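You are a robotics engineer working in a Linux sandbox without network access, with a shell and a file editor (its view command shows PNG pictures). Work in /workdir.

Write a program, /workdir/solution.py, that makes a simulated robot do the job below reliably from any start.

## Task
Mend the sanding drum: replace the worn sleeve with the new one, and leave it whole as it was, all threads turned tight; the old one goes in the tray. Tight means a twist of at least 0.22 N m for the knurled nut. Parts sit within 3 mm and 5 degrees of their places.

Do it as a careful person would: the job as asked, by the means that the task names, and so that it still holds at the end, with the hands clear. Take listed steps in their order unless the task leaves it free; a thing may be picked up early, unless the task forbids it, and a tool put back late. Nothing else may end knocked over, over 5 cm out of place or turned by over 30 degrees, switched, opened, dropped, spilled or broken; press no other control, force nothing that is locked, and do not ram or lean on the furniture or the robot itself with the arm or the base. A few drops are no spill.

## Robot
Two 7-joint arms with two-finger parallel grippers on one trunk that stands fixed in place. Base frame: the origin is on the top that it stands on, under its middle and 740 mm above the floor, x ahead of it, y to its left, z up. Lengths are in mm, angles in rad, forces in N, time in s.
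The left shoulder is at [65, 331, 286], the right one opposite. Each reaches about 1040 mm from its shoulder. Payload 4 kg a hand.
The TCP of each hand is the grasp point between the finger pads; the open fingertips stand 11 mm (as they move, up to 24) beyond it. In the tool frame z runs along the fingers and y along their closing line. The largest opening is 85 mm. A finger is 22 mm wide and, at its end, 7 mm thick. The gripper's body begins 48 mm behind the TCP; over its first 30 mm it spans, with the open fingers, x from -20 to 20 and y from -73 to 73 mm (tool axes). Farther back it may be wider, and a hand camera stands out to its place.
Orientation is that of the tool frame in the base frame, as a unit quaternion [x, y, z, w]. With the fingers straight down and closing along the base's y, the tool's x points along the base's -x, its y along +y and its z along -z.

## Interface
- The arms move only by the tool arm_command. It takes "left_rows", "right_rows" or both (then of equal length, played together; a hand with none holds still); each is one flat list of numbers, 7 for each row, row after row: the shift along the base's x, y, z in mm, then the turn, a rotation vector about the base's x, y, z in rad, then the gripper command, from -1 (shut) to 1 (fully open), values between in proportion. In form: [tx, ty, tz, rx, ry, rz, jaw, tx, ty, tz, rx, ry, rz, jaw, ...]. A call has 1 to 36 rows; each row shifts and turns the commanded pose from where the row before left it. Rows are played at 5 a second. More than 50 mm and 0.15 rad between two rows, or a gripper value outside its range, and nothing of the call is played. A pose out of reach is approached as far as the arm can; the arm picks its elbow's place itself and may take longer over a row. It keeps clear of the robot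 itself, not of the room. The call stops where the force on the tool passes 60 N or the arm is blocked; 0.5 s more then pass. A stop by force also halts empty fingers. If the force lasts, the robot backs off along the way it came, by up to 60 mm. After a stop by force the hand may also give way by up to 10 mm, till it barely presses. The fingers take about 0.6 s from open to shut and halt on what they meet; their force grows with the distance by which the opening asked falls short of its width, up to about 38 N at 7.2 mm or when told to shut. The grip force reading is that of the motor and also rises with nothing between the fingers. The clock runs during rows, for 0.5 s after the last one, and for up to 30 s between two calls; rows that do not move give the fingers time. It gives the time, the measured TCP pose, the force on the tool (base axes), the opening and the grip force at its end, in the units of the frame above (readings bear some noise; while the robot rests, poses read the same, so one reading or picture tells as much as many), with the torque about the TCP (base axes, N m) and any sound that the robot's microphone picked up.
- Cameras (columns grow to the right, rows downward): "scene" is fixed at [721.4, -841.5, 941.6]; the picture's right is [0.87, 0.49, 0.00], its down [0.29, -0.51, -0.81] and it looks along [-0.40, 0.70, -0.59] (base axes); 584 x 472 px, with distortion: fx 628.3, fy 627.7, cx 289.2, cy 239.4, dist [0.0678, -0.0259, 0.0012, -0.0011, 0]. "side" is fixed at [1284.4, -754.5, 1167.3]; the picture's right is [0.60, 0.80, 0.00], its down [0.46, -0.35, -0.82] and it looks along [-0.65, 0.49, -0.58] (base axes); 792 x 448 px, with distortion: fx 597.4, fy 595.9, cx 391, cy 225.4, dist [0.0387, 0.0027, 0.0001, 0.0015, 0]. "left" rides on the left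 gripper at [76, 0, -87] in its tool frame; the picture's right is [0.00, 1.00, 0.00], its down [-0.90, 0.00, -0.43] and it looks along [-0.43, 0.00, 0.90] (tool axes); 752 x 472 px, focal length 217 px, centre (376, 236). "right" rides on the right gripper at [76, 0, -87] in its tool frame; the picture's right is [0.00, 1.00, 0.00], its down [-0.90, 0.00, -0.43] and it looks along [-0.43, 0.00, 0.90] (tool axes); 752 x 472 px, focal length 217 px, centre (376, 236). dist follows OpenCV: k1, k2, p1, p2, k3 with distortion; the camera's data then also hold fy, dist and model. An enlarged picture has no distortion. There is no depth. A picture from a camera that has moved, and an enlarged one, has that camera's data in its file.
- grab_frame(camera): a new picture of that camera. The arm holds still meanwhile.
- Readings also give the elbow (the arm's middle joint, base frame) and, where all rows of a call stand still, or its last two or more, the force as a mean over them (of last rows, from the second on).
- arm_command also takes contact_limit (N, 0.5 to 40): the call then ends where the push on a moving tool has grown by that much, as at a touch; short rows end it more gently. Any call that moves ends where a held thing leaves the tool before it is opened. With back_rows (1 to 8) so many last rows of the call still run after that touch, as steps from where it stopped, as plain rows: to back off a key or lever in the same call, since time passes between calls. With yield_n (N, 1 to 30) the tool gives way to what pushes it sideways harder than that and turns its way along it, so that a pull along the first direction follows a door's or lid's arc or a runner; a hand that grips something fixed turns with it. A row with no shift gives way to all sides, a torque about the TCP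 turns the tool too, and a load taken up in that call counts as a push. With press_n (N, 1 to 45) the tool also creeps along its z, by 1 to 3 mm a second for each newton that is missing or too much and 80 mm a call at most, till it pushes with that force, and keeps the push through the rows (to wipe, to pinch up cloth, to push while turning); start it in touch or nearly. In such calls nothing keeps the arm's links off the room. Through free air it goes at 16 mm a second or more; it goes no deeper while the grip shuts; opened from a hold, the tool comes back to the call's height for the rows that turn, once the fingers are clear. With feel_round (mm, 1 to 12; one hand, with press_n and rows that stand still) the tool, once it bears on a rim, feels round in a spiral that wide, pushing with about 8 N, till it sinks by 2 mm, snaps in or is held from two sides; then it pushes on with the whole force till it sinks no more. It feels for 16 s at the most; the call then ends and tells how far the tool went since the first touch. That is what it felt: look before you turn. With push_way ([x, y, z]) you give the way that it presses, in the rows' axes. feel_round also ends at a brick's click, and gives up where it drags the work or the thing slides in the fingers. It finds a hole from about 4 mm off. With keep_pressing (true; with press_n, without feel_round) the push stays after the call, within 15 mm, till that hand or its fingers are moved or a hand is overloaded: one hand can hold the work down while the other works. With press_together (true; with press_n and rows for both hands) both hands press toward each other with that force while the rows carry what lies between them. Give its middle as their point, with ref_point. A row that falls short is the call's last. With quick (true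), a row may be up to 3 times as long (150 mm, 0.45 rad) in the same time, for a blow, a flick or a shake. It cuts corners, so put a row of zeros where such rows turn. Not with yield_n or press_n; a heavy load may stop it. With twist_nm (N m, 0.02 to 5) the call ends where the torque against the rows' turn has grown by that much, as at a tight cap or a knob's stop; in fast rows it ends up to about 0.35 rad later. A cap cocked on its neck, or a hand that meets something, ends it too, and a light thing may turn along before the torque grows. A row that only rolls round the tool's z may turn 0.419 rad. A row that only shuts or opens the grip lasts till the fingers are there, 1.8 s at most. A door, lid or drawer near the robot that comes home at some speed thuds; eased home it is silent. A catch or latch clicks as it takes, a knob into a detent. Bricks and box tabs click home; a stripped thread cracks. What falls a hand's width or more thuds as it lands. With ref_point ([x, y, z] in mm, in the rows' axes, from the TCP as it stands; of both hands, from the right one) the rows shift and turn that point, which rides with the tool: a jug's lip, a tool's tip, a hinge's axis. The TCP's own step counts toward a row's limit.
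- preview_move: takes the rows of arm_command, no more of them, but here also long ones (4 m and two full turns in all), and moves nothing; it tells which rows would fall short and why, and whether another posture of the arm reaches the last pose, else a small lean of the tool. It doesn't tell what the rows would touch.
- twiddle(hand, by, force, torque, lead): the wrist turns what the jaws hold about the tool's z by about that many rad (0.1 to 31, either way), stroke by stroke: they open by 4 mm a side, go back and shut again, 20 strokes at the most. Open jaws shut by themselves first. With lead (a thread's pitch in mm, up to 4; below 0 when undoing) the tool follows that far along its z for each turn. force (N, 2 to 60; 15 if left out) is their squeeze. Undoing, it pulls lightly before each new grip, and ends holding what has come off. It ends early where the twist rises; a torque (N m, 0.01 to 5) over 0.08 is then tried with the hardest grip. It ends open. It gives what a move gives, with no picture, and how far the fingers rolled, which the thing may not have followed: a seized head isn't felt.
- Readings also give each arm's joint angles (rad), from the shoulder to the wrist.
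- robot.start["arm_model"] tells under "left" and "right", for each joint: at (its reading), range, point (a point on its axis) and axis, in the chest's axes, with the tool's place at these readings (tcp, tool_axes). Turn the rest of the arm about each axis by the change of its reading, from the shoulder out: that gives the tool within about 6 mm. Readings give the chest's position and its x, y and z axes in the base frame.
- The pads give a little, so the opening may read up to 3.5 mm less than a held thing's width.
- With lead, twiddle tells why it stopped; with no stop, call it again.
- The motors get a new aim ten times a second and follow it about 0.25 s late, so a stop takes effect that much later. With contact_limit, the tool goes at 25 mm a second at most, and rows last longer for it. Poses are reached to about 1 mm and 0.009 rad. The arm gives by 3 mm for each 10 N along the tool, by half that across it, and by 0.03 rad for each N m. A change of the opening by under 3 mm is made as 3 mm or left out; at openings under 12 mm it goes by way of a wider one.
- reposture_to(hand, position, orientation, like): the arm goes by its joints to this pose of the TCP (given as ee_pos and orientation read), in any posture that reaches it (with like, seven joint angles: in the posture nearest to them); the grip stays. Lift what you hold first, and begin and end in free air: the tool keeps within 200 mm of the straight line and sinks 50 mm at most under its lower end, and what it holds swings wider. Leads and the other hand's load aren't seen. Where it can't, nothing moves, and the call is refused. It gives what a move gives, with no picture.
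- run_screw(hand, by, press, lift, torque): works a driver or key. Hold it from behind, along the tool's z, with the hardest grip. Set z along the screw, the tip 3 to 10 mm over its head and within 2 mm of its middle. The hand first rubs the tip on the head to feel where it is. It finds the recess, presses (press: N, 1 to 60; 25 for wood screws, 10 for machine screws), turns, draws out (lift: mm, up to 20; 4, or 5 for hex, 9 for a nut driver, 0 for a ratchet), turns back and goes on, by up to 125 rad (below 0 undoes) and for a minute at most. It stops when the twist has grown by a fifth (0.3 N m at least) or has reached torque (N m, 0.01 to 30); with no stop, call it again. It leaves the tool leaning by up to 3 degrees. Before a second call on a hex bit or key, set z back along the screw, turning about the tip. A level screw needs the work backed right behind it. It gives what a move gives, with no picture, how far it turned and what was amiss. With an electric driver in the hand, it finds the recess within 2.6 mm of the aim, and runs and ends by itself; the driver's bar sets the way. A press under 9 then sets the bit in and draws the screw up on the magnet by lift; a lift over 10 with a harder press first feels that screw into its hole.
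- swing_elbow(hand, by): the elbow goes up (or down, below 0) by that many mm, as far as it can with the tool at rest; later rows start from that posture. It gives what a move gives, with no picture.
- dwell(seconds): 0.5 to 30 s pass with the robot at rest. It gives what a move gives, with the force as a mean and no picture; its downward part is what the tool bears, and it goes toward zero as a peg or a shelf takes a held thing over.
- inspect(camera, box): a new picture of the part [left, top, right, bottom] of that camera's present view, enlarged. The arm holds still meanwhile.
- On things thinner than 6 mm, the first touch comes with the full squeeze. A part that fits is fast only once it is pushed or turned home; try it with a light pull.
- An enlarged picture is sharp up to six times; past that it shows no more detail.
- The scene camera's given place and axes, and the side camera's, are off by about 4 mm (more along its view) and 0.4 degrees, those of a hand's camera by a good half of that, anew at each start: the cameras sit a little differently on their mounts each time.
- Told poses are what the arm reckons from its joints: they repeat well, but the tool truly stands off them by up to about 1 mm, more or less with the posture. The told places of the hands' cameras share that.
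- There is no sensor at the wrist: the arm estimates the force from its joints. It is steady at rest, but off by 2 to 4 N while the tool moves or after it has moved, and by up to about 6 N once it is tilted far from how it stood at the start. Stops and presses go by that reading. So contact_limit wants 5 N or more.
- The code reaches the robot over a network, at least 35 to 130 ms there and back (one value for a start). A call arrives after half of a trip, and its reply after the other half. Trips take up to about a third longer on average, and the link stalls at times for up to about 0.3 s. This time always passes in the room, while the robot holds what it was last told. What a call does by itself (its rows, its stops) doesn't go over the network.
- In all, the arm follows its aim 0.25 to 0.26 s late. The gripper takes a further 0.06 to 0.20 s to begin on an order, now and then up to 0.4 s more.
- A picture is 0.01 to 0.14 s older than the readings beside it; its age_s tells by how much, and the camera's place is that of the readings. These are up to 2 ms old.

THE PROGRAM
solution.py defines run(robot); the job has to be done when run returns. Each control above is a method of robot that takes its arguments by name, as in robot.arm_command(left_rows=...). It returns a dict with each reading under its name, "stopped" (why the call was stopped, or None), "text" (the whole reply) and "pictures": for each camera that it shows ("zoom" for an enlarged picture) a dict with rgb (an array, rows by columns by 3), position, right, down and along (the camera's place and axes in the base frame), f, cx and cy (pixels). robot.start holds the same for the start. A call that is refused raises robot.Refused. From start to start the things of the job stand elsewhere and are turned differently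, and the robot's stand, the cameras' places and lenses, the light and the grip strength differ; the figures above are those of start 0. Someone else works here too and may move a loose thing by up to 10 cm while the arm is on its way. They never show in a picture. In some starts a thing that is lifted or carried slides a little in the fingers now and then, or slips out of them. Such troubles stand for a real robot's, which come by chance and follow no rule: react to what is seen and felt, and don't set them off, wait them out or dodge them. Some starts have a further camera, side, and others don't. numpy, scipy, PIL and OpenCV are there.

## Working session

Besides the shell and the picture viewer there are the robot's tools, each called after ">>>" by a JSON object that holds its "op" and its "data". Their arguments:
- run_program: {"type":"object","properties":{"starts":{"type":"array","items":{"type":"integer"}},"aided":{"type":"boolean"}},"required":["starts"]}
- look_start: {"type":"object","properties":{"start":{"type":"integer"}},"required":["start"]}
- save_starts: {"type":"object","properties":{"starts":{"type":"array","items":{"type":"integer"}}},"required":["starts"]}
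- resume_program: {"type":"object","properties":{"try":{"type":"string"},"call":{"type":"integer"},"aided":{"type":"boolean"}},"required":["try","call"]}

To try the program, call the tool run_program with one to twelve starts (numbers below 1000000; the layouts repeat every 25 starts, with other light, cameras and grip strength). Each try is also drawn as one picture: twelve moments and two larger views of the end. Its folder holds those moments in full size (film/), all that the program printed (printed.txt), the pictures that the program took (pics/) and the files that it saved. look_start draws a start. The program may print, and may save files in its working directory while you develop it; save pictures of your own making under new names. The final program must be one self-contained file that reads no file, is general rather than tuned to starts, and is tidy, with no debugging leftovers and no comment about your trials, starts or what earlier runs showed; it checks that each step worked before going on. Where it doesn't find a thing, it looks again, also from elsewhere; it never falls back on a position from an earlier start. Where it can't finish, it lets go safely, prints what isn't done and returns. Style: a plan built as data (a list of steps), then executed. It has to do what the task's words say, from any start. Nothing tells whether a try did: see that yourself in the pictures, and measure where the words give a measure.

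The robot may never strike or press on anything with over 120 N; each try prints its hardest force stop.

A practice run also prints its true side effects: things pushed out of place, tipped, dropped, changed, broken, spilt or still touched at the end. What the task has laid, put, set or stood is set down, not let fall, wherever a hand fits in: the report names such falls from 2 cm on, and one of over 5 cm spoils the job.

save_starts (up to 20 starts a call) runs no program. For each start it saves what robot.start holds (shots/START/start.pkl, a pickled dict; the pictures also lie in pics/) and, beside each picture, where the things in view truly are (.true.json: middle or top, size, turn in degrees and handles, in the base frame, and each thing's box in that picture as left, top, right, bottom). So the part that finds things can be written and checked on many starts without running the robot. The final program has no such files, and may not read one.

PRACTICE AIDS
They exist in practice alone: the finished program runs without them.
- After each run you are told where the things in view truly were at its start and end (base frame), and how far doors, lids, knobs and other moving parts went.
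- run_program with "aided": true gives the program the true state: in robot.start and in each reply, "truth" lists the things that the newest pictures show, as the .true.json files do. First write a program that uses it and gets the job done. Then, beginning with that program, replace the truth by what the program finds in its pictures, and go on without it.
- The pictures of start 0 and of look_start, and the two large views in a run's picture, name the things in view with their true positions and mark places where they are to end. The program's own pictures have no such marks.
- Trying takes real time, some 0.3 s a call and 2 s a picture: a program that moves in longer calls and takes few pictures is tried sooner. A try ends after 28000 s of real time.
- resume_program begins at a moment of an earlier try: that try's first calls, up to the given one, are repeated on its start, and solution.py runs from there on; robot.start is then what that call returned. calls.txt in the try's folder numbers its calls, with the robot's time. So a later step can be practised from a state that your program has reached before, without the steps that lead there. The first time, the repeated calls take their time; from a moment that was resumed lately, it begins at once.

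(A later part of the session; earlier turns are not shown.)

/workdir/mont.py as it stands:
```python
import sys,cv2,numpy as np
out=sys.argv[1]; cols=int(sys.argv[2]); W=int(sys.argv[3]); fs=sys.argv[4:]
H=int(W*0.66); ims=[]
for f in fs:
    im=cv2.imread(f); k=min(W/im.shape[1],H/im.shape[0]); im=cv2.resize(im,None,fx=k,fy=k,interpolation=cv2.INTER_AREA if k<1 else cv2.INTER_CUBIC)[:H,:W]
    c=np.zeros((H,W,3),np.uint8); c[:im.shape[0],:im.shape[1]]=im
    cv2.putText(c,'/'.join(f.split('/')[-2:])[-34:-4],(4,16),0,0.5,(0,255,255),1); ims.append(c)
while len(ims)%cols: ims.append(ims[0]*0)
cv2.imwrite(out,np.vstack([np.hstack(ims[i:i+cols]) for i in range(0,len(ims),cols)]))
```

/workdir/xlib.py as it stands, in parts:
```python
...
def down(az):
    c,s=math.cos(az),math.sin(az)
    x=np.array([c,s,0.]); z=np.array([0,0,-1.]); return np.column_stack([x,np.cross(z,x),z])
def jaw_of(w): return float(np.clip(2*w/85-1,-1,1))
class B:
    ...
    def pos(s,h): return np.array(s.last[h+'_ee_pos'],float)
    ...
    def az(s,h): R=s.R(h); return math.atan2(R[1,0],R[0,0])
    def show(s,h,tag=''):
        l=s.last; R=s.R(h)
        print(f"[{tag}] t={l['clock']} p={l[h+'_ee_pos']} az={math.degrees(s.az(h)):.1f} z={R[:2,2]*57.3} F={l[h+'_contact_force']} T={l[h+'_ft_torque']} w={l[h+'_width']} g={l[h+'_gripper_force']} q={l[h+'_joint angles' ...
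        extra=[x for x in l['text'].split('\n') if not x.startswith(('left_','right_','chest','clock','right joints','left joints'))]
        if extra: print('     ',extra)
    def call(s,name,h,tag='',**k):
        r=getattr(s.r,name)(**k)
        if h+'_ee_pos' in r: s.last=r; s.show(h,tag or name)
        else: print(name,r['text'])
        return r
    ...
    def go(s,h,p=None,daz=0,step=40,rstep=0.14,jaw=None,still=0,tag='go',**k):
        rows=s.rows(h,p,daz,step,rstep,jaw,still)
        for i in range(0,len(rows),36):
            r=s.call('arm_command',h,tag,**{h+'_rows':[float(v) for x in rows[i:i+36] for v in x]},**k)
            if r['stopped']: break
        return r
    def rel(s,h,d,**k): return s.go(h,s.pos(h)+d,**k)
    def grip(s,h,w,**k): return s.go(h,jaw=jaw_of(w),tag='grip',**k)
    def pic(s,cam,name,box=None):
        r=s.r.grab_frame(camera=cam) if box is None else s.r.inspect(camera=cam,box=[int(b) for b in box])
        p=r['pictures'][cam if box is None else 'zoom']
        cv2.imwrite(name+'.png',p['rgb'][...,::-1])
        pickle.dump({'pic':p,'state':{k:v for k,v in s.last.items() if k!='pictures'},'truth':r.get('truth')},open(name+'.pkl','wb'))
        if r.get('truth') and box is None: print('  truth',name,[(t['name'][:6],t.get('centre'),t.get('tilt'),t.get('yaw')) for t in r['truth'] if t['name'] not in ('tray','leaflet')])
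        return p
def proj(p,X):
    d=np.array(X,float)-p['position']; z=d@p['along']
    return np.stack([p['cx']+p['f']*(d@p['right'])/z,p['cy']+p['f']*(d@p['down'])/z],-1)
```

```bash
cd /workdir; cd $(ls -d runs/* | tail -1); cut -c1-600 printed.txt; python3 ../../mont.py ../../v/a.png 3 520 t1z.png t2z.png t3z.png
```

```text
[go] t=5.2 p=[300.8, 38.7, 329.3] az=0.0 z=[0.   0.23] F=[-1.1, 0.3, 1.2] T=[0.05, -0.37, -0.12] w=85.2 g=0.1 q=[1.349, 0.326, 0.518, 1.426, -0.164, 1.429, -0.831] stop=None
[go] t=7.0 p=[150.6, 80.5, 200.2] az=0.0 z=[ 0.   -0.11] F=[0.1, -0.5, 0.0] T=[0.08, 0.07, -0.06] w=50.0 g=0.1 q=[1.663, 0.389, 0.431, 1.768, -0.187, 1.025, -1.164] stop=None
[dwell] t=8.7 p=[150.7, 80.5, 200.1] az=0.0 z=[-0.11 -0.  ] F=[-0.2, -0.2, 0.1] T=[0.06, 0.04, -0.09] w=50.0 g=0.1 q=[1.662, 0.389, 0.429, 1.77, -0.188, 1.025, -1.161] stop=None
[[0, 0, 0]] t=9.5 p=[150.7, 80.5, 200.1] az=0.0 z=[-0.11 -0.  ] F=[-0.2, -0.4, 0.4] T=[0.05, 0.02, -0.08] w=50.0 g=0.0 q=[1.662, 0.389, 0.429, 1.77, -0.188, 1.025, -1.161] stop=None
[[0, 0, 0]] t=10.3 p=[150.7, 80.5, 200.1] az=0.0 z=[-0.11 -0.  ] F=[-0.3, -0.6, 0.2] T=[0.08, 0.0, -0.09] w=50.0 g=0.0 q=[1.662, 0.389, 0.429, 1.77, -0.188, 1.025, -1.161] stop=None
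[[0.5, 0, 0]] t=11.2 p=[150.7, 80.5, 200.1] az=0.0 z=[-0.11 -0.  ] F=[-0.5, -0.5, 0.3] T=[0.08, -0.02, -0.07] w=50.0 g=0.0 q=[1.662, 0.389, 0.429, 1.77, -0.188, 1.025, -1.161] stop=None
[[0.5, 0, 0]] t=12.0 p=[150.7, 80.5, 200.1] az=0.0 z=[-0.11 -0.  ] F=[-0.1, -0.7, 0.4] T=[0.1, 0.03, -0.1] w=50.0 g=0.0 q=[1.662, 0.389, 0.429, 1.77, -0.188, 1.025, -1.161] stop=None
[[0.5, 0, 0]] t=12.9 p=[151.8, 80.8, 200.0] az=0.0 z=[-0.11 -0.  ] F=[-0.2, -0.7, -0.2] T=[0.09, 0.0, -0.15] w=50.0 g=0.0 q=[1.658, 0.391, 0.429, 1.766, -0.188, 1.025, -1.159] stop=None
[[-0.5, 0, 0]] t=13.7 p=[151.7, 80.8, 200.0] az=0.0 z=[-0.11 -0.  ] F=[-0.4, -0.7, -0.1] T=[0.1, 0.0, -0.14] w=50.0 g=0.1 q=[1.66, 0.391, 0.429, 1.768, -0.188, 1.025, -1.159] stop=None
[[-0.5, 0, 0]] t=14.5 p=[150.6, 80.3, 200.0] az=0.0 z=[-0.11 -0.  ] F=[-0.3, -1.5, 0.0] T=[0.22, 0.02, -0.15] w=50.0 g=0.0 q=[1.662, 0.389, 0.429, 1.77, -0.188, 1.025, -1.161] stop=None
[[-0.5, 0, 0]] t=15.4 p=[150.7, 80.4, 200.1] az=0.0 z=[-0.11 -0.  ] F=[-0.9, -1.4, -0.2] T=[0.2, -0.07, -0.14] w=50.0 g=0.0 q=[1.662, 0.389, 0.429, 1.77, -0.188, 1.025, -1.161] stop=None
[[0, 0.5, 0]] t=16.2 p=[150.5, 81.4, 200.1] az=0.0 z=[-0.11 -0.  ] F=[-1.1, -0.4, 0.5] T=[0.07, -0.15, -0.19] w=50.0 g=0.1 q=[1.662, 0.391, 0.429, 1.766, -0.188, 1.025, -1.162] stop=None
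[[0, 0.5, 0]] t=17.0 p=[150.4, 81.3, 199.9] az=0.0 z=[-0.11 -0.  ] F=[-0.8, -0.3, 0.5] T=[0.05, -0.11, -0.19] w=50.0 g=0.1 q=[1.662, 0.391, 0.429, 1.766, -0.188, 1.025, -1.162] stop=None
[[0, -0.5, 0]] t=17.9 p=[150.4, 81.3, 200.0] az=0.0 z=[-0.11 -0.  ] F=[-0.8, -0.5, 0.6] T=[0.11, -0.11, -0.18] w=50.0 g=0.2 q=[1.662, 0.391, 0.429, 1.766, -0.188, 1.025, -1.162] stop=None
[[0, -0.5, 0]] t=18.7 p=[151.0, 80.3, 200.0] az=0.0 z=[-0.11 -0.  ] F=[-0.1, 0.5, 1.8] T=[-0.09, 0.01, -0.18] w=50.0 g=0.0 q=[1.66, 0.389, 0.429, 1.77, -0.188, 1.025, -1.161] stop=None
[[0, 0, -0.5]] t=19.5 p=[150.9, 80.4, 200.1] az=0.0 z=[-0.11 -0.  ] F=[-0.2, 0.8, 1.8] T=[-0.14, 0.0, -0.18] w=50.0 g=0.1 q=[1.662, 0.389, 0.429, 1.77, -0.188, 1.025, -1.161] stop=None
[[0, 0, -0.5]] t=20.4 p=[150.9, 80.4, 198.7] az=0.0 z=[-0.11 -0.  ] F=[0.7, -0.6, 1.8] T=[0.01, 0.16, -0.18] w=50.0 g=0.1 q=[1.66, 0.391, 0.428, 1.772, -0.188, 1.021, -1.161] stop=None
[go] t=21.4 p=[149.8, 80.0, 171.9] az=0.0 z=[-0.11 -0.  ] F=[-2.0, -1.2, 0.2] T=[0.22, -0.28, -0.05] w=50.0 g=0.1 q=[1.648, 0.428, 0.412, 1.815, -0.209, 0.942, -1.145] stop=None
[go] t=22.2 p=[149.8, 80.1, 170.1] az=0.0 z=[-0.11 -0.  ] F=[-0.3, -1.3, 0.6] T=[0.21, -0.1, -0.06] w=50.0 g=0.1 q=[1.648, 0.429, 0.412, 1.819, -0.211, 0.935, -1.143] stop=None
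[twiddle] t=50.5 p=[149.5, 80.1, 172.7] az=-179.7 z=[ 0.12 -0.23] F=[-0.4, -1.1, -2.4] T=[0.15, 0.0, -0.02] w=54.0 g=0.0 q=[0.791, 0.562, -0.84, 1.78, 0.485, 1.023, 1.33] stop=None
      ['fingers rolled: -6.283', 'strokes: 3']
  truth t1 [('new sl', [172.0, 237.0, 37.0], 0, 87.0), ('guide ', [150.0, 80.0, 139.0], 0, 90.0), ('knurle', [150.0, 80.0, 155.0], 0, 90.0), ('worn s', [150.0, 80.0, 95.0], 0, 90.0)]
[twiddle] t=91.0 p=[149.3, 80.3, 174.7] az=-179.9 z=[ 0.34 -0.34] F=[-1.5, -0.6, -0.1] T=[0.21, -0.39, -0.09] w=54.0 g=0.1 q=[0.784, 0.571, -0.862, 1.773, 0.504, 1.042, 1.307] stop=None
      ['fingers rolled: -6.283', 'strokes: 4']
  truth t2 [('new sl', [172.0, 237.0, 37.0], 0, 87.0), ('guide ', [150.0, 80.0, 139.0], 0, 90.0), ('knurle', [150.0, 80.0, 157.0], 0, 90.0), ('worn s', [150.0, 80.0, 95.0], 0, 90.0)]
[twiddle] t=167.5 p=[149.3, 80.5, 177.5] az=-60.3 z=[0.64 0.42] F=[-0.8, -0.2, -0.6] T=[0.12, -0.18, -0.04] w=54.0 g=0.0 q=[0.578, 0.894, -1.438, 1.778, 0.932, 1.339, 2.997] stop=None
      ['fingers rolled: -14.661', 'strokes: 6']
  truth t3 [('new sl', [172.0, 237.0, 37.0], 0, 87.0), ('guide ', [150.0, 80.0, 139.0], 0, 90.0), ('knurle', [150.0, 80.0, 161.0], 0, -151.0), ('worn s', [150.0, 80.0, 95.0], 0, 90.0)]
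```

View /workdir/v/a.png

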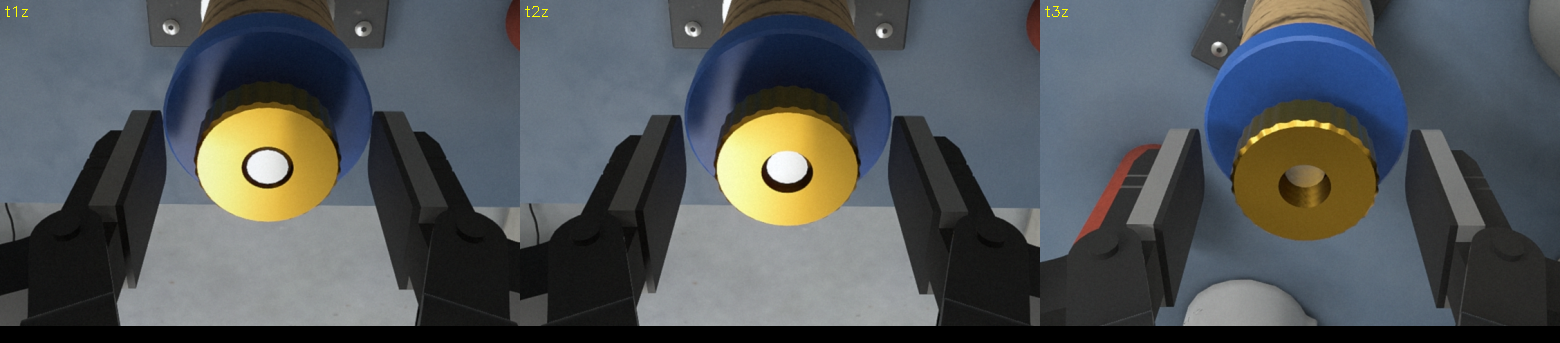

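```bash
cd /workdir; cat > e1.py <<'E'
def run(robot):
    b=B(robot); h='right'; b.jaw[h]=jaw_of(54)
    def look(n,X,w=100):
        p=b.pic(h,n); u,v=proj(p,X); b.pic(h,n+'z',[u-w,v-.7*w,u+w,v+.7*w])
    b.go(h,[150,80,179],daz=0-b.az(h),jaw=jaw_of(46))
    for i in range(12):
        b.grip(h,0)
        b.go(h,b.pos(h)+[0,0,0.44],daz=math.pi/2,rstep=.3,tag='turn')
        b.rel(h,[0,0,4],tag='pull',still=2)
        f=b.last[h+'_contact_force'][2]
        if f>-3: break
        b.rel(h,[0,0,-4])
        b.grip(h,46)
        b.go(h,daz=-math.pi/2,rstep=.4,tag='back')
        b.pic(h,'s')
    b.rel(h,[0,0,30])
    look('up',b.pos(h)-[0,0,25])
E
cat xlib.py e1.py > solution.py
```

```text
(no output)
```

>>> {"op": "resume_program", "data": {"try": "005_start0", "call": 28, "aided": true}}

```text
start 0: the program ran to its end; ended at 236 s after 56 calls; force stops 0; side effects: drum nut is still touched; picture: runs/006_start0/film.png
truly, at the start (base frame, mm): new sleeve middle [172.0, 237.0, 37.0], turned 87.0 degrees; guide ring middle [150.0, 80.0, 139.0], turned 90.0 degrees; knurled nut middle [150.0, 80.0, 153.0], turned 90.0 degrees; worn sleeve middle [150.0, 80.0, 95.0], turned 90.0 degrees; tray top [140.0, -190.0, 4.0], turned 90.0 degrees
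truly, at the end (base frame, mm): new sleeve middle [172.0, 237.0, 37.0], turned 87.0 degrees; guide ring middle [150.0, 80.0, 139.0], turned 90.0 degrees; knurled nut middle [146.0, 79.0, 188.0], turned 118.0 degrees; worn sleeve middle [150.0, 80.0, 95.0], turned 90.0 degrees; tray top [140.0, -190.0, 4.0], turned 90.0 degrees; tray middle [140.0, -190.0, 20.0], turned 90.0 degrees; leaflet middle [-196.0, 167.0, 133.0], turned 99.0 degrees
  truth s [('new sl', [172.0, 237.0, 37.0], 0, 87.0), ('guide ', [150.0, 80.0, 139.0], 0, 90.0), ('knurle', [150.0, 80.0, 163.0], 0, -61.0), ('worn s', [150.0, 80.0, 95.0], 0, 90.0)]
[grip] t=222.9 p=[148.8, 79.0, 180.7] az=-125.8 z=[ 1.03 -0.5 ] F=[-1.5, -0.3, 1.1] T=[0.14, -0.23, -0.16] w=36.0 g=37.7 q=[0.642, 0.721, -1.197, 1.765, 0.74, 1.197, 2.025] stop=None
[turn] t=224.7 p=[150.8, 79.0, 181.3] az=-36.5 z=[0.83 1.05] F=[3.1, 2.5, 0.5] T=[-0.08, -0.33, -0.19] w=36.0 g=37.7 q=[0.716, 1.452, -2.094, 1.791, 1.342, 2.051, 3.058] stop=None
[pull] t=225.9 p=[150.7, 79.0, 181.3] az=-36.3 z=[1.05 0.98] F=[5.3, 6.0, -8.1] T=[-0.11, -0.2, -0.18] w=36.0 g=38.1 q=[0.717, 1.45, -2.093, 1.791, 1.342, 2.049, 3.06] stop=None
[go] t=226.8 p=[150.8, 79.0, 181.3] az=-36.3 z=[0.94 1.02] F=[3.0, 2.3, 0.2] T=[-0.14, -0.23, -0.18] w=36.0 g=37.7 q=[0.717, 1.45, -2.091, 1.791, 1.342, 2.049, 3.061] stop=None
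[grip] t=228.2 p=[150.8, 79.0, 181.3] az=-36.3 z=[0.94 1.02] F=[-0.9, 1.0, 0.3] T=[-0.14, -0.15, -0.15] w=46.0 g=0.0 q=[0.716, 1.449, -2.089, 1.791, 1.34, 2.047, 3.063] stop=None
[back] t=230.0 p=[148.1, 79.4, 181.9] az=-126.0 z=[ 1.18 -0.55] F=[-0.9, 0.0, 1.1] T=[0.13, -0.01, 0.02] w=46.0 g=0.1 q=[0.648, 0.716, -1.19, 1.761, 0.735, 1.197, 2.023] stop=None
  truth s [('new sl', [172.0, 237.0, 37.0], 0, 87.0), ('guide ', [150.0, 80.0, 139.0], 0, 90.0), ('knurle', [150.0, 80.0, 164.0], 0, 28.0), ('worn s', [150.0, 80.0, 95.0], 0, 90.0)]
[grip] t=231.4 p=[148.4, 78.9, 181.8] az=-125.9 z=[ 1.08 -0.61] F=[0.1, 0.5, 0.4] T=[0.01, 0.14, -0.01] w=36.0 g=37.8 q=[0.644, 0.716, -1.192, 1.763, 0.735, 1.197, 2.026] stop=None
[turn] t=233.3 p=[150.6, 78.7, 182.2] az=-36.3 z=[0.97 1.13] F=[3.7, 0.5, 1.4] T=[0.14, -0.23, -0.16] w=36.0 g=38.1 q=[0.717, 1.45, -2.096, 1.792, 1.342, 2.053, 3.06] stop=None
[pull] t=234.5 p=[150.0, 78.5, 185.4] az=-36.1 z=[0.94 1.02] F=[2.5, 0.7, -1.9] T=[0.18, -0.32, -0.14] w=36.0 g=38.0 q=[0.719, 1.443, -2.098, 1.787, 1.335, 2.054, 3.061] stop=None
[go] t=235.3 p=[146.6, 77.8, 206.3] az=-36.5 z=[0.76 1.2 ] F=[-0.2, 0.0, -1.1] T=[0.04, -0.03, -0.13] w=36.0 g=37.6 q=[0.724, 1.4, -2.114, 1.758, 1.297, 2.059, 3.054] stop=None
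      ['right hand out of reach, approached as far as the arm can: row 1 (row 1: joint 6, 7 at its end (1 is at the shoulder); short by 11.0 mm and 0.0 rad)']
  truth up [('new sl', [172.0, 237.0, 37.0], 0, 87.0), ('guide ', [150.0, 80.0, 139.0], 0, 90.0), ('knurle', [146.0, 79.0, 188.0], 0, 118.0), ('worn s', [150.0, 80.0, 95.0], 0, 90.0)]
```

```bash
cd /workdir; cd $(ls -d runs/* | tail -1); cut -c1-600 printed.txt | sed 's/ q=\[.*\] stop=None//' | tail -40; python3 ../../mont.py ../../v/a.png 2 640 up.png upz.png
```

```text
[turn] t=189.2 p=[151.0, 78.7, 178.9] az=-36.3 z=[0.68 0.98] F=[4.6, 2.4, 0.0] T=[-0.06, -0.14, -0.21] w=36.0 g=37.9
[pull] t=190.4 p=[150.9, 78.7, 179.0] az=-36.4 z=[1.01 0.87] F=[7.0, 2.9, -8.5] T=[0.02, -0.13, -0.18] w=36.0 g=38.2
[go] t=191.3 p=[150.9, 78.7, 178.9] az=-36.4 z=[1.01 0.87] F=[4.6, -0.5, -0.7] T=[-0.03, -0.16, -0.2] w=36.0 g=38.1
[grip] t=192.7 p=[151.0, 78.7, 179.0] az=-36.3 z=[0.9  0.91] F=[-1.5, 1.1, -0.5] T=[-0.04, -0.19, -0.14] w=46.0 g=0.1
[back] t=194.5 p=[149.2, 79.2, 179.2] az=-126.1 z=[ 1.13 -0.71] F=[-1.4, 0.5, 0.8] T=[0.0, -0.17, -0.31] w=46.0 g=0.1
  truth s [('new sl', [172.0, 237.0, 37.0], 0, 87.0), ('guide ', [150.0, 80.0, 139.0], 0, 90.0), ('knurle', [150.0, 80.0, 162.0], 0, 29.0), ('worn s', [150.0, 80.0, 95.0], 0, 90.0)]
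[grip] t=196.2 p=[149.0, 79.3, 179.6] az=-126.0 z=[ 0.93 -0.56] F=[-1.2, 0.0, 1.4] T=[0.08, -0.15, -0.29] w=36.0 g=37.3
[turn] t=198.0 p=[150.8, 79.2, 179.9] az=-36.4 z=[0.79 0.95] F=[4.3, -2.7, -0.3] T=[0.42, -0.27, -0.21] w=36.0 g=37.6
[pull] t=199.3 p=[150.7, 79.1, 179.9] az=-36.4 z=[0.79 0.95] F=[5.3, 2.9, -9.0] T=[0.49, -0.29, -0.19] w=36.0 g=37.2
[go] t=200.1 p=[150.8, 79.1, 179.9] az=-36.4 z=[0.79 0.95] F=[3.5, -0.6, -0.3] T=[0.44, -0.25, -0.2] w=36.0 g=37.4
[grip] t=201.6 p=[150.8, 79.1, 180.0] az=-36.4 z=[0.83 1.05] F=[0.4, -1.3, 1.1] T=[0.3, 0.07, -0.17] w=46.0 g=0.1
[back] t=203.3 p=[148.3, 79.2, 179.9] az=-126.1 z=[ 1.18 -0.56] F=[0.5, -0.6, 1.0] T=[0.03, -0.07, -0.21] w=46.0 g=0.2
  truth s [('new sl', [172.0, 237.0, 37.0], 0, 87.0), ('guide ', [150.0, 80.0, 139.0], 0, 90.0), ('knurle', [150.0, 80.0, 162.0], 0, 119.0), ('worn s', [150.0, 80.0, 95.0], 0, 90.0)]
[grip] t=204.7 p=[148.7, 79.2, 180.1] az=-125.9 z=[ 0.82 -0.61] F=[-0.4, -0.5, 0.8] T=[0.04, -0.16, -0.25] w=36.0 g=37.8
[turn] t=206.7 p=[150.8, 79.1, 180.6] az=-36.4 z=[0.79 0.95] F=[2.9, 0.9, 1.3] T=[0.06, -0.14, -0.12] w=36.0 g=37.3
[pull] t=207.9 p=[150.7, 79.1, 180.7] az=-36.4 z=[0.9  0.91] F=[4.6, 4.4, -7.6] T=[0.09, -0.21, -0.11] w=36.0 g=38.0
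[go] t=208.8 p=[150.8, 79.1, 180.6] az=-36.3 z=[0.9  0.91] F=[2.4, 1.0, 1.0] T=[0.02, -0.22, -0.09] w=36.0 g=37.4
[grip] t=210.4 p=[150.8, 79.2, 180.6] az=-36.3 z=[0.87 0.8 ] F=[-2.1, -0.7, 1.1] T=[0.08, -0.17, -0.1] w=46.0 g=0.1
[back] t=212.2 p=[148.1, 78.9, 180.4] az=-126.0 z=[ 1.13 -0.71] F=[-1.0, -1.2, 0.0] T=[0.34, -0.2, -0.24] w=46.0 g=0.1
  truth s [('new sl', [172.0, 237.0, 37.0], 0, 87.0), ('guide ', [150.0, 80.0, 139.0], 0, 90.0), ('knurle', [150.0, 80.0, 163.0], 0, -151.0), ('worn s', [150.0, 80.0, 95.0], 0, 90.0)]
[grip] t=213.9 p=[148.2, 79.0, 180.6] az=-125.7 z=[ 0.88 -0.71] F=[-1.7, -1.4, 0.4] T=[0.41, -0.24, -0.25] w=36.0 g=38.0
[turn] t=215.7 p=[150.9, 78.8, 181.2] az=-36.4 z=[0.79 0.95] F=[3.2, -1.8, 0.8] T=[0.08, -0.15, -0.24] w=36.0 g=37.4
[pull] t=217.0 p=[150.9, 78.8, 181.2] az=-36.4 z=[1.01 0.87] F=[5.0, 1.4, -7.7] T=[0.11, -0.21, -0.22] w=36.0 g=37.9
[go] t=217.8 p=[150.9, 78.8, 181.2] az=-36.3 z=[1.01 0.88] F=[2.9, -2.1, 0.8] T=[0.03, -0.17, -0.23] w=36.0 g=37.4
[grip] t=219.3 p=[151.0, 78.8, 181.2] az=-36.3 z=[1.01 0.88] F=[-1.6, -0.5, 0.7] T=[0.12, -0.16, -0.2] w=46.0 g=0.1
[back] t=221.2 p=[148.9, 79.2, 180.9] az=-125.9 z=[ 1.18 -0.55] F=[-1.3, 0.1, 0.6] T=[0.1, -0.21, -0.18] w=46.0 g=0.1
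  truth s [('new sl', [172.0, 237.0, 37.0], 0, 87.0), ('guide ', [150.0, 80.0, 139.0], 0, 90.0), ('knurle', [150.0, 80.0, 163.0], 0, -61.0), ('worn s', [150.0, 80.0, 95.0], 0, 90.0)]
[grip] t=222.9 p=[148.8, 79.0, 180.7] az=-125.8 z=[ 1.03 -0.5 ] F=[-1.5, -0.3, 1.1] T=[0.14, -0.23, -0.16] w=36.0 g=37.7
[turn] t=224.7 p=[150.8, 79.0, 181.3] az=-36.5 z=[0.83 1.05] F=[3.1, 2.5, 0.5] T=[-0.08, -0.33, -0.19] w=36.0 g=37.7
[pull] t=225.9 p=[150.7, 79.0, 181.3] az=-36.3 z=[1.05 0.98] F=[5.3, 6.0, -8.1] T=[-0.11, -0.2, -0.18] w=36.0 g=38.1
[go] t=226.8 p=[150.8, 79.0, 181.3] az=-36.3 z=[0.94 1.02] F=[3.0, 2.3, 0.2] T=[-0.14, -0.23, -0.18] w=36.0 g=37.7
[grip] t=228.2 p=[150.8, 79.0, 181.3] az=-36.3 z=[0.94 1.02] F=[-0.9, 1.0, 0.3] T=[-0.14, -0.15, -0.15] w=46.0 g=0.0
[back] t=230.0 p=[148.1, 79.4, 181.9] az=-126.0 z=[ 1.18 -0.55] F=[-0.9, 0.0, 1.1] T=[0.13, -0.01, 0.02] w=46.0 g=0.1
  truth s [('new sl', [172.0, 237.0, 37.0], 0, 87.0), ('guide ', [150.0, 80.0, 139.0], 0, 90.0), ('knurle', [150.0, 80.0, 164.0], 0, 28.0), ('worn s', [150.0, 80.0, 95.0], 0, 90.0)]
[grip] t=231.4 p=[148.4, 78.9, 181.8] az=-125.9 z=[ 1.08 -0.61] F=[0.1, 0.5, 0.4] T=[0.01, 0.14, -0.01] w=36.0 g=37.8
[turn] t=233.3 p=[150.6, 78.7, 182.2] az=-36.3 z=[0.97 1.13] F=[3.7, 0.5, 1.4] T=[0.14, -0.23, -0.16] w=36.0 g=38.1
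[pull] t=234.5 p=[150.0, 78.5, 185.4] az=-36.1 z=[0.94 1.02] F=[2.5, 0.7, -1.9] T=[0.18, -0.32, -0.14] w=36.0 g=38.0
[go] t=235.3 p=[146.6, 77.8, 206.3] az=-36.5 z=[0.76 1.2 ] F=[-0.2, 0.0, -1.1] T=[0.04, -0.03, -0.13] w=36.0 g=37.6
      ['right hand out of reach, approached as far as the arm can: row 1 (row 1: joint 6, 7 at its end (1 is at the shoulder); short by 11.0 mm and 0.0 rad)']
  truth up [('new sl', [172.0, 237.0, 37.0], 0, 87.0), ('guide ', [150.0, 80.0, 139.0], 0, 90.0), ('knurle', [146.0, 79.0, 188.0], 0, 118.0), ('worn s', [150.0, 80.0, 95.0], 0, 90.0)]
```

View /workdir/v/a.png

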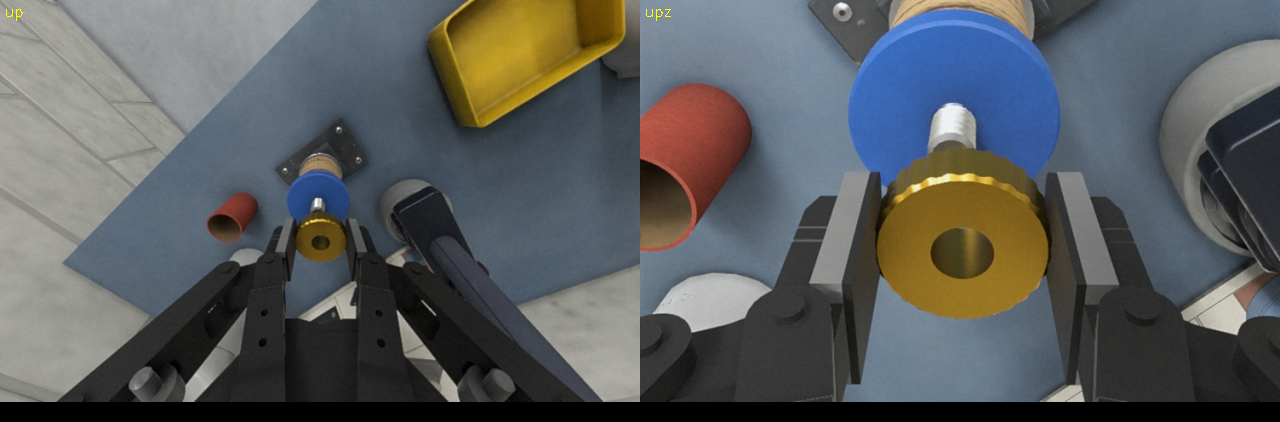

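```bash
cd /workdir; cat > e1.py <<'E'
def run(robot):
    b=B(robot); h='right'; b.jaw[h]=-1
    def look(n,X,w=100):
        p=b.pic(h,n); u,v=proj(p,X); b.pic(h,n+'z',[u-w,v-.7*w,u+w,v+.7*w])
    def ext(n,X,w=50):
        cam='scene'; u,v=proj(robot.start['pictures'].get(cam) or b.pic(cam,'sc'),X); b.pic(cam,n+'s',[u-w,v-w,u+w,v+w])
    b.go(h,[160,80,230],daz=-math.radians(120))
    b.call('reposture_to',h,hand=h,position=[230,40,230],orientation=list(Rot.from_matrix(down(0)).as_quat()),like=[1.3,.4,0,1.7,0,1,-1.2])
    b.go(h,[230,-30,45])
    b.go(h,[230,-30,15],step=5,contact_limit=6)
    b.grip(h,55)
    b.rel(h,[0,0,60])
    look('nut',[230,-30,10],60)
    b.go(h,[230,-30,200],jaw=jaw_of(72))
    b.go(h,[150,80,200])
    look('ring',[150,80,145],70)
    b.go(h,[150,80,153],step=15)
    b.grip(h,0)
    b.rel(h,[0,0,40],step=8,contact_limit=15)
    look('ringup',b.pos(h)-[0,0,20])
    ext('ringup',[150,80,150])
    b.go(h,[230,-100,200])
    b.go(h,[230,-100,45])
    b.go(h,[230,-100,10],step=5,contact_limit=6)
    b.grip(h,75)
    b.rel(h,[0,0,60])
    look('ringdown',[230,-100,10],60)
    b.go(h,[230,-100,200])
    b.go(h,[150,80,200])
    look('sleeve',[150,80,132],70)
    b.go(h,[150,80,125],step=15)
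    b.grip(h,48)
    for i in range(5):
        b.rel(h,[0,0,20],step=5,still=2,contact_limit=30)
        b.pic(h,'s%d'%i)
    ext('sl',[150,80,150],70)
    look('slup',b.pos(h)-[0,0,20])
E
sed -i "s/ q={l\[h+'_joint angles'\]} stop=/ q={np.round(l[h+'_joint angles'],1)} stop=/" xlib.py
cat xlib.py e1.py > solution.py
```

```text
(no output)
```

>>> {"op": "resume_program", "data": {"try": "006_start0", "call": 54, "aided": true}}

```text
start 0: the program ran to its end; ended at 242 s after 46 calls; force stops 2, the hardest at 68 N; side effects: drum guide is still touched; picture: runs/007_start0/film.png
truly, at the start (base frame, mm): new sleeve middle [172.0, 237.0, 37.0], turned 87.0 degrees; guide ring middle [150.0, 80.0, 139.0], turned 90.0 degrees; knurled nut middle [150.0, 80.0, 153.0], turned 90.0 degrees; worn sleeve middle [150.0, 80.0, 95.0], turned 90.0 degrees; tray top [140.0, -190.0, 4.0], turned 90.0 degrees
truly, at the end (base frame, mm): rubber core middle [150.0, 80.0, 96.0], turned 91.0 degrees; new sleeve middle [172.0, 237.0, 37.0], turned 87.0 degrees; guide ring middle [150.0, 79.0, 147.0], turned -168.0 degrees; knurled nut middle [150.0, 80.0, 162.0], turned -5.0 degrees; worn sleeve middle [150.0, 80.0, 95.0], turned 90.0 degrees; tray top [140.0, -190.0, 4.0], turned 90.0 degrees; tray middle [140.0, -190.0, 20.0], turned 90.0 degrees; leaflet middle [-196.0, 167.0, 133.0], turned 99.0 degrees
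ed; the commanded pose now lies on the row's line, as far along as the tool got
      ['stops so far: 2, the hardest at 68 N', "stopped in row 5 (right hand): the force on the tool changed by as much as was asked; the commanded pose now lies on the row's line, as far along as the tool got"]
  truth s2 [('rubber', [150.0, 80.0, 96.0], 0, 91.0), ('new sl', [172.0, 237.0, 37.0], 0, 87.0), ('guide ', [150.0, 80.0, 147.0], 0, -168.0), ('knurle', [150.0, 80.0, 162.0], 0, -5.0), ('worn s', [150.0, 80.0, 95.0], 0, 90.0)]
[go] t=239.3 p=[149.6, 76.8, 148.0] az=-92.6 z=[-0.1   2.76] F=[-2.2, -0.3, -0.7] T=[0.21, -0.28, -0.2] w=55.6 g=37.4 q=[ 0.5  1.1 -1.6  1.9  1.1  1.4  2.3] stop=stopped in row 4 (right hand): the force on the tool changed by as much as was asked; the commanded pose now lies on the row's line, as far along as the tool got
      ['stops so far: 2, the hardest at 68 N', "stopped in row 4 (right hand): the force on the tool changed by as much as was asked; the commanded pose now lies on the row's line, as far along as the tool got"]
  truth s3 [('rubber', [150.0, 80.0, 96.0], 0, 91.0), ('new sl', [172.0, 237.0, 37.0], 0, 87.0), ('guide ', [150.0, 79.0, 147.0], 0, -168.0), ('knurle', [150.0, 80.0, 162.0], 0, -5.0), ('worn s', [150.0, 80.0, 95.0], 0, 90.0)]
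[go] t=241.0 p=[149.5, 76.8, 148.0] az=-92.6 z=[-0.19  2.52] F=[-1.3, 0.1, -1.5] T=[0.21, -0.23, -0.2] w=55.6 g=37.4 q=[ 0.5  1.1 -1.6  1.9  1.1  1.4  2.3] stop=stopped in row 4 (right hand): the force on the tool changed by as much as was asked; the commanded pose now lies on the row's line, as far along as the tool got
      ['stops so far: 2, the hardest at 68 N', "stopped in row 4 (right hand): the force on the tool changed by as much as was asked; the commanded pose now lies on the row's line, as far along as the tool got"]
  truth s4 [('rubber', [150.0, 80.0, 96.0], 0, 91.0), ('new sl', [172.0, 237.0, 37.0], 0, 87.0), ('guide ', [150.0, 79.0, 147.0], 0, -168.0), ('knurle', [150.0, 80.0, 162.0], 0, -5.0), ('worn s', [150.0, 80.0, 95.0], 0, 90.0)]
  truth sc [('rubber', [150.0, 80.0, 96.0], 0, 91.0), ('new sl', [172.0, 237.0, 37.0], 0, 87.0), ('guide ', [150.0, 79.0, 147.0], 0, -168.0), ('knurle', [150.0, 80.0, 162.0], 0, -5.0), ('worn s', [150.0, 80.0, 95.0], 0, 90.0)]
  truth slup [('rubber', [150.0, 80.0, 96.0], 0, 91.0), ('new sl', [172.0, 237.0, 37.0], 0, 87.0), ('guide ', [150.0, 79.0, 147.0], 0, -168.0), ('knurle', [150.0, 80.0, 162.0], 0, -5.0), ('worn s', [150.0, 80.0, 95.0], 0, 90.0)]
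```

```bash
cd /workdir; cd $(ls -d runs/* | tail -1); grep -v -e truth -e '^   ' printed.txt | cut -c1-220 | head -8; tail -5 ../006_start0/calls.txt; grep -n "" ../006_start0/calls.txt | sed -n '26,32p'
```

```text
[go] t=201.9 p=[149.7, 79.0, 186.6] az=-73.6 z=[0.92 0.46] F=[0.6, -3.0, 3.2] T=[0.07, -0.05, -0.24] w=34.8 g=34.7 q=[ 0.6  1.2 -1.8  1.8  1.2  1.7  2.5] stop=stopped in row 7 (right hand): the force on the tool passed i
[reposture_to] t=205.0 p=[146.0, 51.6, 171.0] az=-94.1 z=[ 1.94 -0.07] F=[-1.6, -12.7, -2.0] T=[0.32, -0.22, -0.23] w=0.0 g=27.8 q=[ 0.6  1.1 -1.7  1.9  1.1  1.6  2.2] stop=stopped (right hand): the held thing left the t
[go] t=206.2 p=[149.4, 50.4, 170.1] az=-93.2 z=[-0.38  3.74] F=[-1.5, 0.0, 0.5] T=[0.05, -0.19, -0.14] w=0.0 g=27.4 q=[ 0.5  1.1 -1.7  1.9  1.1  1.5  2.2] stop=stopped in row 3 (right hand): the force on the tool passed 
[go] t=207.2 p=[149.5, 48.6, 168.6] az=-93.2 z=[-0.31  3.49] F=[-0.5, 0.7, 3.0] T=[-0.13, 0.04, -0.25] w=0.0 g=27.2 q=[ 0.5  1.1 -1.7  1.9  1.1  1.5  2.2] stop=stopped in row 2 (right hand): the force on the tool changed
[grip] t=208.5 p=[149.5, 49.0, 167.8] az=-93.2 z=[-0.3   3.65] F=[-0.5, -0.2, 1.0] T=[0.12, -0.02, -0.29] w=54.8 g=0.0 q=[ 0.5  1.1 -1.7  1.9  1.1  1.5  2.2] stop=None
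[go] t=209.5 p=[149.2, 49.1, 228.4] az=-93.2 z=[-0.3   3.65] F=[-1.5, 1.4, 0.3] T=[0.02, -0.14, -0.22] w=54.8 g=0.0 q=[ 0.5  1.  -1.8  1.8  1.   1.6  2.3] stop=None
[go] t=211.1 p=[230.1, -30.5, 199.4] az=-93.1 z=[-0.46  3.82] F=[-1.7, 0.3, -0.3] T=[-0.04, -0.33, -0.27] w=72.8 g=0.1 q=[ 0.2  1.1 -1.9  2.   1.1  1.6  2.4] stop=None
[go] t=212.7 p=[149.8, 80.4, 200.0] az=-93.2 z=[-0.15  3.49] F=[-1.5, -0.2, 0.6] T=[0.16, -0.24, -0.19] w=72.8 g=0.0 q=[ 0.5  1.1 -1.8  1.8  1.1  1.6  2.3] stop=None
80 233.3 s arm_command
81 234.5 s arm_command
82 235.3 s arm_command
83 235.5 s grab_frame
84 235.6 s inspect
26:26 167.5 s twiddle
27:27 167.7 s grab_frame
28:28 167.8 s inspect
29:29 169.5 s arm_command
30:30 170.6 s arm_command
31:31 171.4 s arm_command
32:32 172.6 s arm_command
```

```bash
cd /workdir; python3 - <<'E'
s=open('xlib.py').read()
s=s.replace("stop={l['stopped']}\")","{'STOP' if l['stopped'] else ''}\")")
s=s.replace("if extra: print('     ',extra)","if extra: print('     ',[e[:150] for e in extra if not e.startswith('stops so far')])")
open('xlib.py','w').write(s)
E
cat xlib.py e1.py > solution.py
```

```text
(no output)
```

>>> {"op": "resume_program", "data": {"try": "006_start0", "call": 84, "aided": true}}

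```text
start 0: the program ran to its end; ended at 288 s after 46 calls; force stops 0; side effects: drum sleeve worn is still touched; picture: runs/008_start0/film.png
truly, at the start (base frame, mm): new sleeve middle [172.0, 237.0, 37.0], turned 87.0 degrees; guide ring middle [150.0, 80.0, 139.0], turned 90.0 degrees; knurled nut middle [150.0, 80.0, 153.0], turned 90.0 degrees; worn sleeve middle [150.0, 80.0, 95.0], turned 90.0 degrees; tray top [140.0, -190.0, 4.0], turned 90.0 degrees
truly, at the end (base frame, mm): rubber core middle [150.0, 80.0, 96.0], turned 90.0 degrees; new sleeve middle [172.0, 237.0, 37.0], turned 87.0 degrees; guide ring middle [230.0, -100.0, 6.0], turned 90.0 degrees; knurled nut middle [228.0, -30.0, 9.0], turned 155.0 degrees; worn sleeve middle [150.0, 80.0, 195.0], turned 90.0 degrees; tray top [140.0, -190.0, 4.0], turned 90.0 degrees; tray middle [140.0, -190.0, 20.0], turned 90.0 degrees; leaflet middle [-196.0, 167.0, 133.0], turned 99.0 degrees
.6, 80.4, 124.5] az=-0.0 z=[-0.11 -0.23] F=[-1.8, -1.4, 1.7] T=[0.18, -0.15, -0.06] w=50.8 g=10.3 q=[ 1.3  0.5 -0.1  1.9  0.   0.8 -1.4] 
[go] t=279.4 p=[148.7, 80.3, 145.0] az=-0.0 z=[-0.11 -0.11] F=[-0.7, -1.2, -0.5] T=[0.24, -0.1, -0.24] w=50.8 g=9.6 q=[ 1.3  0.5 -0.1  1.8  0.   0.8 -1.4] 
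  truth s0 [('rubber', [150.0, 80.0, 96.0], 0, 90.0), ('new sl', [172.0, 237.0, 37.0], 0, 87.0), ('guide ', [230.0, -100.0, 6.0], 0, 90.0), ('knurle', [228.0, -30.0, 9.0], 0, 155.0), ('worn s', [150.0, 80.0, 115.0], 0, 90.0)]
[go] t=281.4 p=[148.4, 80.4, 164.5] az=-0.0 z=[-0.11 -0.11] F=[-0.3, 0.1, 0.0] T=[0.13, 0.08, -0.22] w=50.8 g=10.1 q=[ 1.3  0.4 -0.1  1.8  0.   0.9 -1.4] 
  truth s1 [('rubber', [150.0, 80.0, 96.0], 0, 90.0), ('new sl', [172.0, 237.0, 37.0], 0, 87.0), ('guide ', [230.0, -100.0, 6.0], 0, 90.0), ('knurle', [228.0, -30.0, 9.0], 0, 155.0), ('worn s', [150.0, 80.0, 135.0], 0, 90.0)]
[go] t=283.4 p=[148.8, 80.0, 184.9] az=-0.0 z=[-0.11 -0.11] F=[-1.0, 0.4, -0.8] T=[0.0, -0.13, -0.13] w=50.8 g=10.1 q=[ 1.3  0.4 -0.1  1.8  0.   1.  -1.4] 
  truth s2 [('rubber', [150.0, 80.0, 96.0], 0, 90.0), ('new sl', [172.0, 237.0, 37.0], 0, 87.0), ('guide ', [230.0, -100.0, 6.0], 0, 90.0), ('knurle', [228.0, -30.0, 9.0], 0, 155.0), ('worn s', [150.0, 80.0, 155.0], 0, 90.0)]
[go] t=285.4 p=[148.5, 80.6, 204.7] az=-0.0 z=[-0.11 -0.11] F=[-1.3, -1.4, 0.0] T=[0.25, -0.07, -0.1] w=50.8 g=10.1 q=[ 1.3  0.4 -0.1  1.7  0.   1.  -1.4] 
  truth s3 [('rubber', [150.0, 80.0, 96.0], 0, 90.0), ('new sl', [172.0, 237.0, 37.0], 0, 87.0), ('guide ', [230.0, -100.0, 6.0], 0, 90.0), ('knurle', [228.0, -30.0, 9.0], 0, 155.0), ('worn s', [150.0, 80.0, 175.0], 0, 90.0)]
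[go] t=287.4 p=[148.5, 80.5, 224.7] az=-0.0 z=[-0.11 -0.11] F=[0.1, -0.5, -0.6] T=[0.07, 0.13, -0.07] w=50.8 g=9.9 q=[ 1.3  0.4 -0.1  1.7  0.   1.1 -1.4] 
  truth s4 [('rubber', [150.0, 80.0, 96.0], 0, 90.0), ('new sl', [172.0, 237.0, 37.0], 0, 87.0), ('guide ', [230.0, -100.0, 6.0], 0, 90.0), ('knurle', [228.0, -30.0, 9.0], 0, 155.0), ('worn s', [150.0, 80.0, 195.0], 0, 90.0)]
  truth sc [('rubber', [150.0, 80.0, 96.0], 0, 90.0), ('new sl', [172.0, 237.0, 37.0], 0, 87.0), ('guide ', [230.0, -100.0, 6.0], 0, 90.0), ('knurle', [228.0, -30.0, 9.0], 0, 155.0), ('worn s', [150.0, 80.0, 195.0], 0, 90.0)]
  truth slup [('rubber', [150.0, 80.0, 96.0], 0, 90.0), ('new sl', [172.0, 237.0, 37.0], 0, 87.0), ('guide ', [230.0, -100.0, 6.0], 0, 90.0), ('knurle', [228.0, -30.0, 9.0], 0, 155.0), ('worn s', [150.0, 80.0, 195.0], 0, 90.0)]
```

```bash
cd /workdir; cd $(ls -d runs/* | tail -1); cut -c1-260 printed.txt | head -28; python3 ../../mont.py ../../v/a.png 4 480 nutz.png ringz.png ringupz.png ringups.png ringdownz.png sleevez.png sls.png slupz.png
```

```text
[go] t=239.3 p=[160.2, 79.7, 229.4] az=-156.2 z=[ 0.62 -1.28] F=[-2.2, -1.0, -1.3] T=[0.3, -0.44, -0.24] w=36.0 g=37.3 q=[ 0.6  0.9 -1.6  1.7  0.9  1.5  1.4] 
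[reposture_to] t=247.3 p=[229.8, 39.7, 229.7] az=0.0 z=[-0.11 -0.  ] F=[-3.2, -0.7, -0.4] T=[0.12, -0.39, -0.15] w=36.0 g=37.9 q=[ 1.1  0.3  0.   1.7 -0.   1.1 -1.1] 
[go] t=248.9 p=[229.5, -29.9, 45.7] az=-0.1 z=[-0.11  0.11] F=[0.4, -0.5, 0.3] T=[0.16, 0.04, -0.05] w=36.0 g=37.7 q=[ 1.1  0.6  0.   2.2 -0.   0.4 -1. ] 
[go] t=250.8 p=[230.0, -29.6, 26.4] az=0.0 z=[-0.11 -0.  ] F=[-1.3, -0.7, 2.2] T=[0.26, -0.23, -0.11] w=35.6 g=37.6 q=[ 1.1  0.6  0.   2.2 -0.   0.3 -1. ] STOP
      ["stopped in row 6 (right hand): the force on the tool changed by as much as was asked; the commanded pose now lies on the row's line, as far along as t"]
[grip] t=251.8 p=[230.0, -29.6, 26.4] az=0.0 z=[-0.11 -0.  ] F=[-1.3, -0.7, 2.1] T=[0.24, -0.21, -0.12] w=55.2 g=0.0 q=[ 1.1  0.6  0.   2.2 -0.   0.3 -1. ] 
[go] t=252.8 p=[230.2, -29.4, 87.4] az=0.0 z=[-0.11  0.11] F=[-0.6, 0.5, -0.6] T=[-0.12, -0.21, -0.04] w=55.2 g=0.0 q=[ 1.1  0.4  0.   2.1 -0.   0.5 -1. ] 
  truth nut [('new sl', [172.0, 237.0, 37.0], 0, 87.0), ('guide ', [150.0, 80.0, 139.0], 0, 90.0), ('knurle', [228.0, -30.0, 9.0], 0, 155.0), ('worn s', [150.0, 80.0, 95.0], 0, 90.0)]
[go] t=254.4 p=[229.9, -29.8, 199.5] az=0.0 z=[0.   0.23] F=[0.1, 1.2, 2.1] T=[-0.02, -0.25, -0.11] w=72.0 g=0.0 q=[ 1.1  0.2  0.   2.  -0.   0.9 -1. ] 
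[go] t=255.8 p=[149.6, 79.7, 199.0] az=0.0 z=[ 0.   -0.23] F=[-0.5, 0.8, -0.1] T=[-0.19, -0.09, 0.03] w=72.0 g=0.1 q=[ 1.3  0.4 -0.1  1.8  0.   1.  -1.4] 
  truth ring [('new sl', [172.0, 237.0, 37.0], 0, 87.0), ('guide ', [150.0, 80.0, 139.0], 0, 90.0), ('knurle', [228.0, -30.0, 9.0], 0, 155.0), ('worn s', [150.0, 80.0, 95.0], 0, 90.0)]
[go] t=257.5 p=[150.2, 79.9, 153.1] az=0.0 z=[-0.11 -0.  ] F=[-1.4, -0.7, 1.5] T=[0.24, -0.27, -0.04] w=72.0 g=0.1 q=[ 1.3  0.4 -0.1  1.8  0.   0.9 -1.4] 
[grip] t=259.3 p=[150.2, 79.9, 153.6] az=-0.0 z=[-0.11 -0.11] F=[-1.2, -1.3, 0.6] T=[0.34, -0.2, -0.08] w=58.0 g=37.7 q=[ 1.3  0.4 -0.1  1.8  0.   0.9 -1.4] 
[go] t=261.5 p=[150.5, 80.0, 193.4] az=-0.0 z=[-0.11 -0.11] F=[-1.0, 0.4, 0.3] T=[0.03, -0.15, -0.34] w=58.0 g=37.6 q=[ 1.3  0.4 -0.1  1.8  0.   1.  -1.4] 
  truth ringup [('rubber', [150.0, 80.0, 96.0], 0, 90.0), ('new sl', [172.0, 237.0, 37.0], 0, 87.0), ('guide ', [150.0, 80.0, 179.0], 0, 90.0), ('knurle', [228.0, -30.0, 9.0], 0, 155.0), ('worn s', [150.0, 80.0, 95.0], 0, 90.0)]
  truth sc [('rubber', [150.0, 80.0, 96.0], 0, 90.0), ('new sl', [172.0, 237.0, 37.0], 0, 87.0), ('guide ', [151.0, 80.0, 179.0], 0, 90.0), ('knurle', [228.0, -30.0, 9.0], 0, 155.0), ('worn s', [150.0, 80.0, 95.0], 0, 90.0)]
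[go] t=263.8 p=[230.0, -100.5, 200.2] az=-0.1 z=[-0.11  0.  ] F=[-0.4, 0.5, 0.9] T=[-0.07, -0.11, -0.12] w=58.0 g=37.9 q=[ 0.9  0.1  0.   2.1 -0.   0.9 -0.9] 
[go] t=265.2 p=[229.9, -99.7, 44.8] az=-0.0 z=[-0.11 -0.11] F=[-0.7, 0.9, 0.1] T=[0.02, -0.18, -0.14] w=58.0 g=38.0 q=[ 1.   0.5  0.   2.4 -0.1  0.3 -0.9] 
[go] t=267.2 p=[230.2, -99.6, 20.4] az=-0.0 z=[-0.11 -0.11] F=[-2.0, -0.5, 2.2] T=[0.21, -0.53, 0.01] w=58.0 g=37.9 q=[ 0.9  0.6  0.   2.4 -0.1  0.2 -0.9] STOP
      ["stopped in row 7 (right hand): the force on the tool changed by as much as was asked; the commanded pose now lies on the row's line, as far along as t"]
[grip] t=268.4 p=[230.2, -99.6, 20.3] az=-0.0 z=[-0.11 -0.11] F=[-2.1, -0.2, 1.2] T=[0.23, -0.55, 0.0] w=74.8 g=0.1 q=[ 0.9  0.6  0.   2.4 -0.1  0.2 -0.9] 
[go] t=269.5 p=[230.1, -99.9, 80.9] az=0.0 z=[0. 0.] F=[-3.1, -0.3, 1.1] T=[0.02, -0.38, -0.17] w=74.8 g=0.0 q=[ 1.   0.4  0.1  2.3 -0.   0.4 -0.9] 
  truth ringdown [('rubber', [150.0, 80.0, 96.0], 0, 90.0), ('new sl', [172.0, 237.0, 37.0], 0, 87.0), ('guide ', [230.0, -100.0, 6.0], 0, 90.0), ('knurle', [228.0, -30.0, 9.0], 0, 155.0), ('worn s', [150.0, 80.0, 95.0], 0, 90.0)]
[go] t=271.0 p=[229.6, -100.1, 199.5] az=-0.1 z=[ 0. -0.] F=[0.0, 0.0, 0.2] T=[0.06, -0.07, -0.12] w=74.8 g=0.1 q=[ 1.   0.1  0.1  2.2 -0.   0.9 -0.9] 
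[go] t=273.4 p=[151.7, 79.8, 200.6] az=-0.0 z=[-0.11 -0.11] F=[0.3, -1.1, -1.2] T=[0.22, 0.0, -0.17] w=74.8 g=0.1 q=[ 1.3  0.4 -0.1  1.8  0.   1.  -1.4] 
  truth sleeve [('rubber', [150.0, 80.0, 96.0], 0, 90.0), ('new sl', [172.0, 237.0, 37.0], 0, 87.0), ('guide ', [230.0, -100.0, 6.0], 0, 90.0), ('knurle', [228.0, -30.0, 9.0], 0, 155.0), ('worn s', [150.0, 80.0, 95.0], 0, 90.0)]
[go] t=276.3 p=[149.3, 81.0, 124.9] az=-0.0 z=[-0.11 -0.11] F=[-1.3, 0.0, 1.5] T=[0.08, -0.18, -0.07] w=74.8 g=0.0 q=[ 1.3  0.5 -0.1  1.9  0.   0.8 -1.4] 
[grip] t=277.6 p=[148.6, 80.4, 124.5] az=-0.0 z=[-0.11 -0.23] F=[-1.8, -1.4, 1.7] T=[0.18, -0.15, -0.06] w=50.8 g=10.3 q=[ 1.3  0.5 -0.1  1.9  0.   0.8 -1.4] 
```

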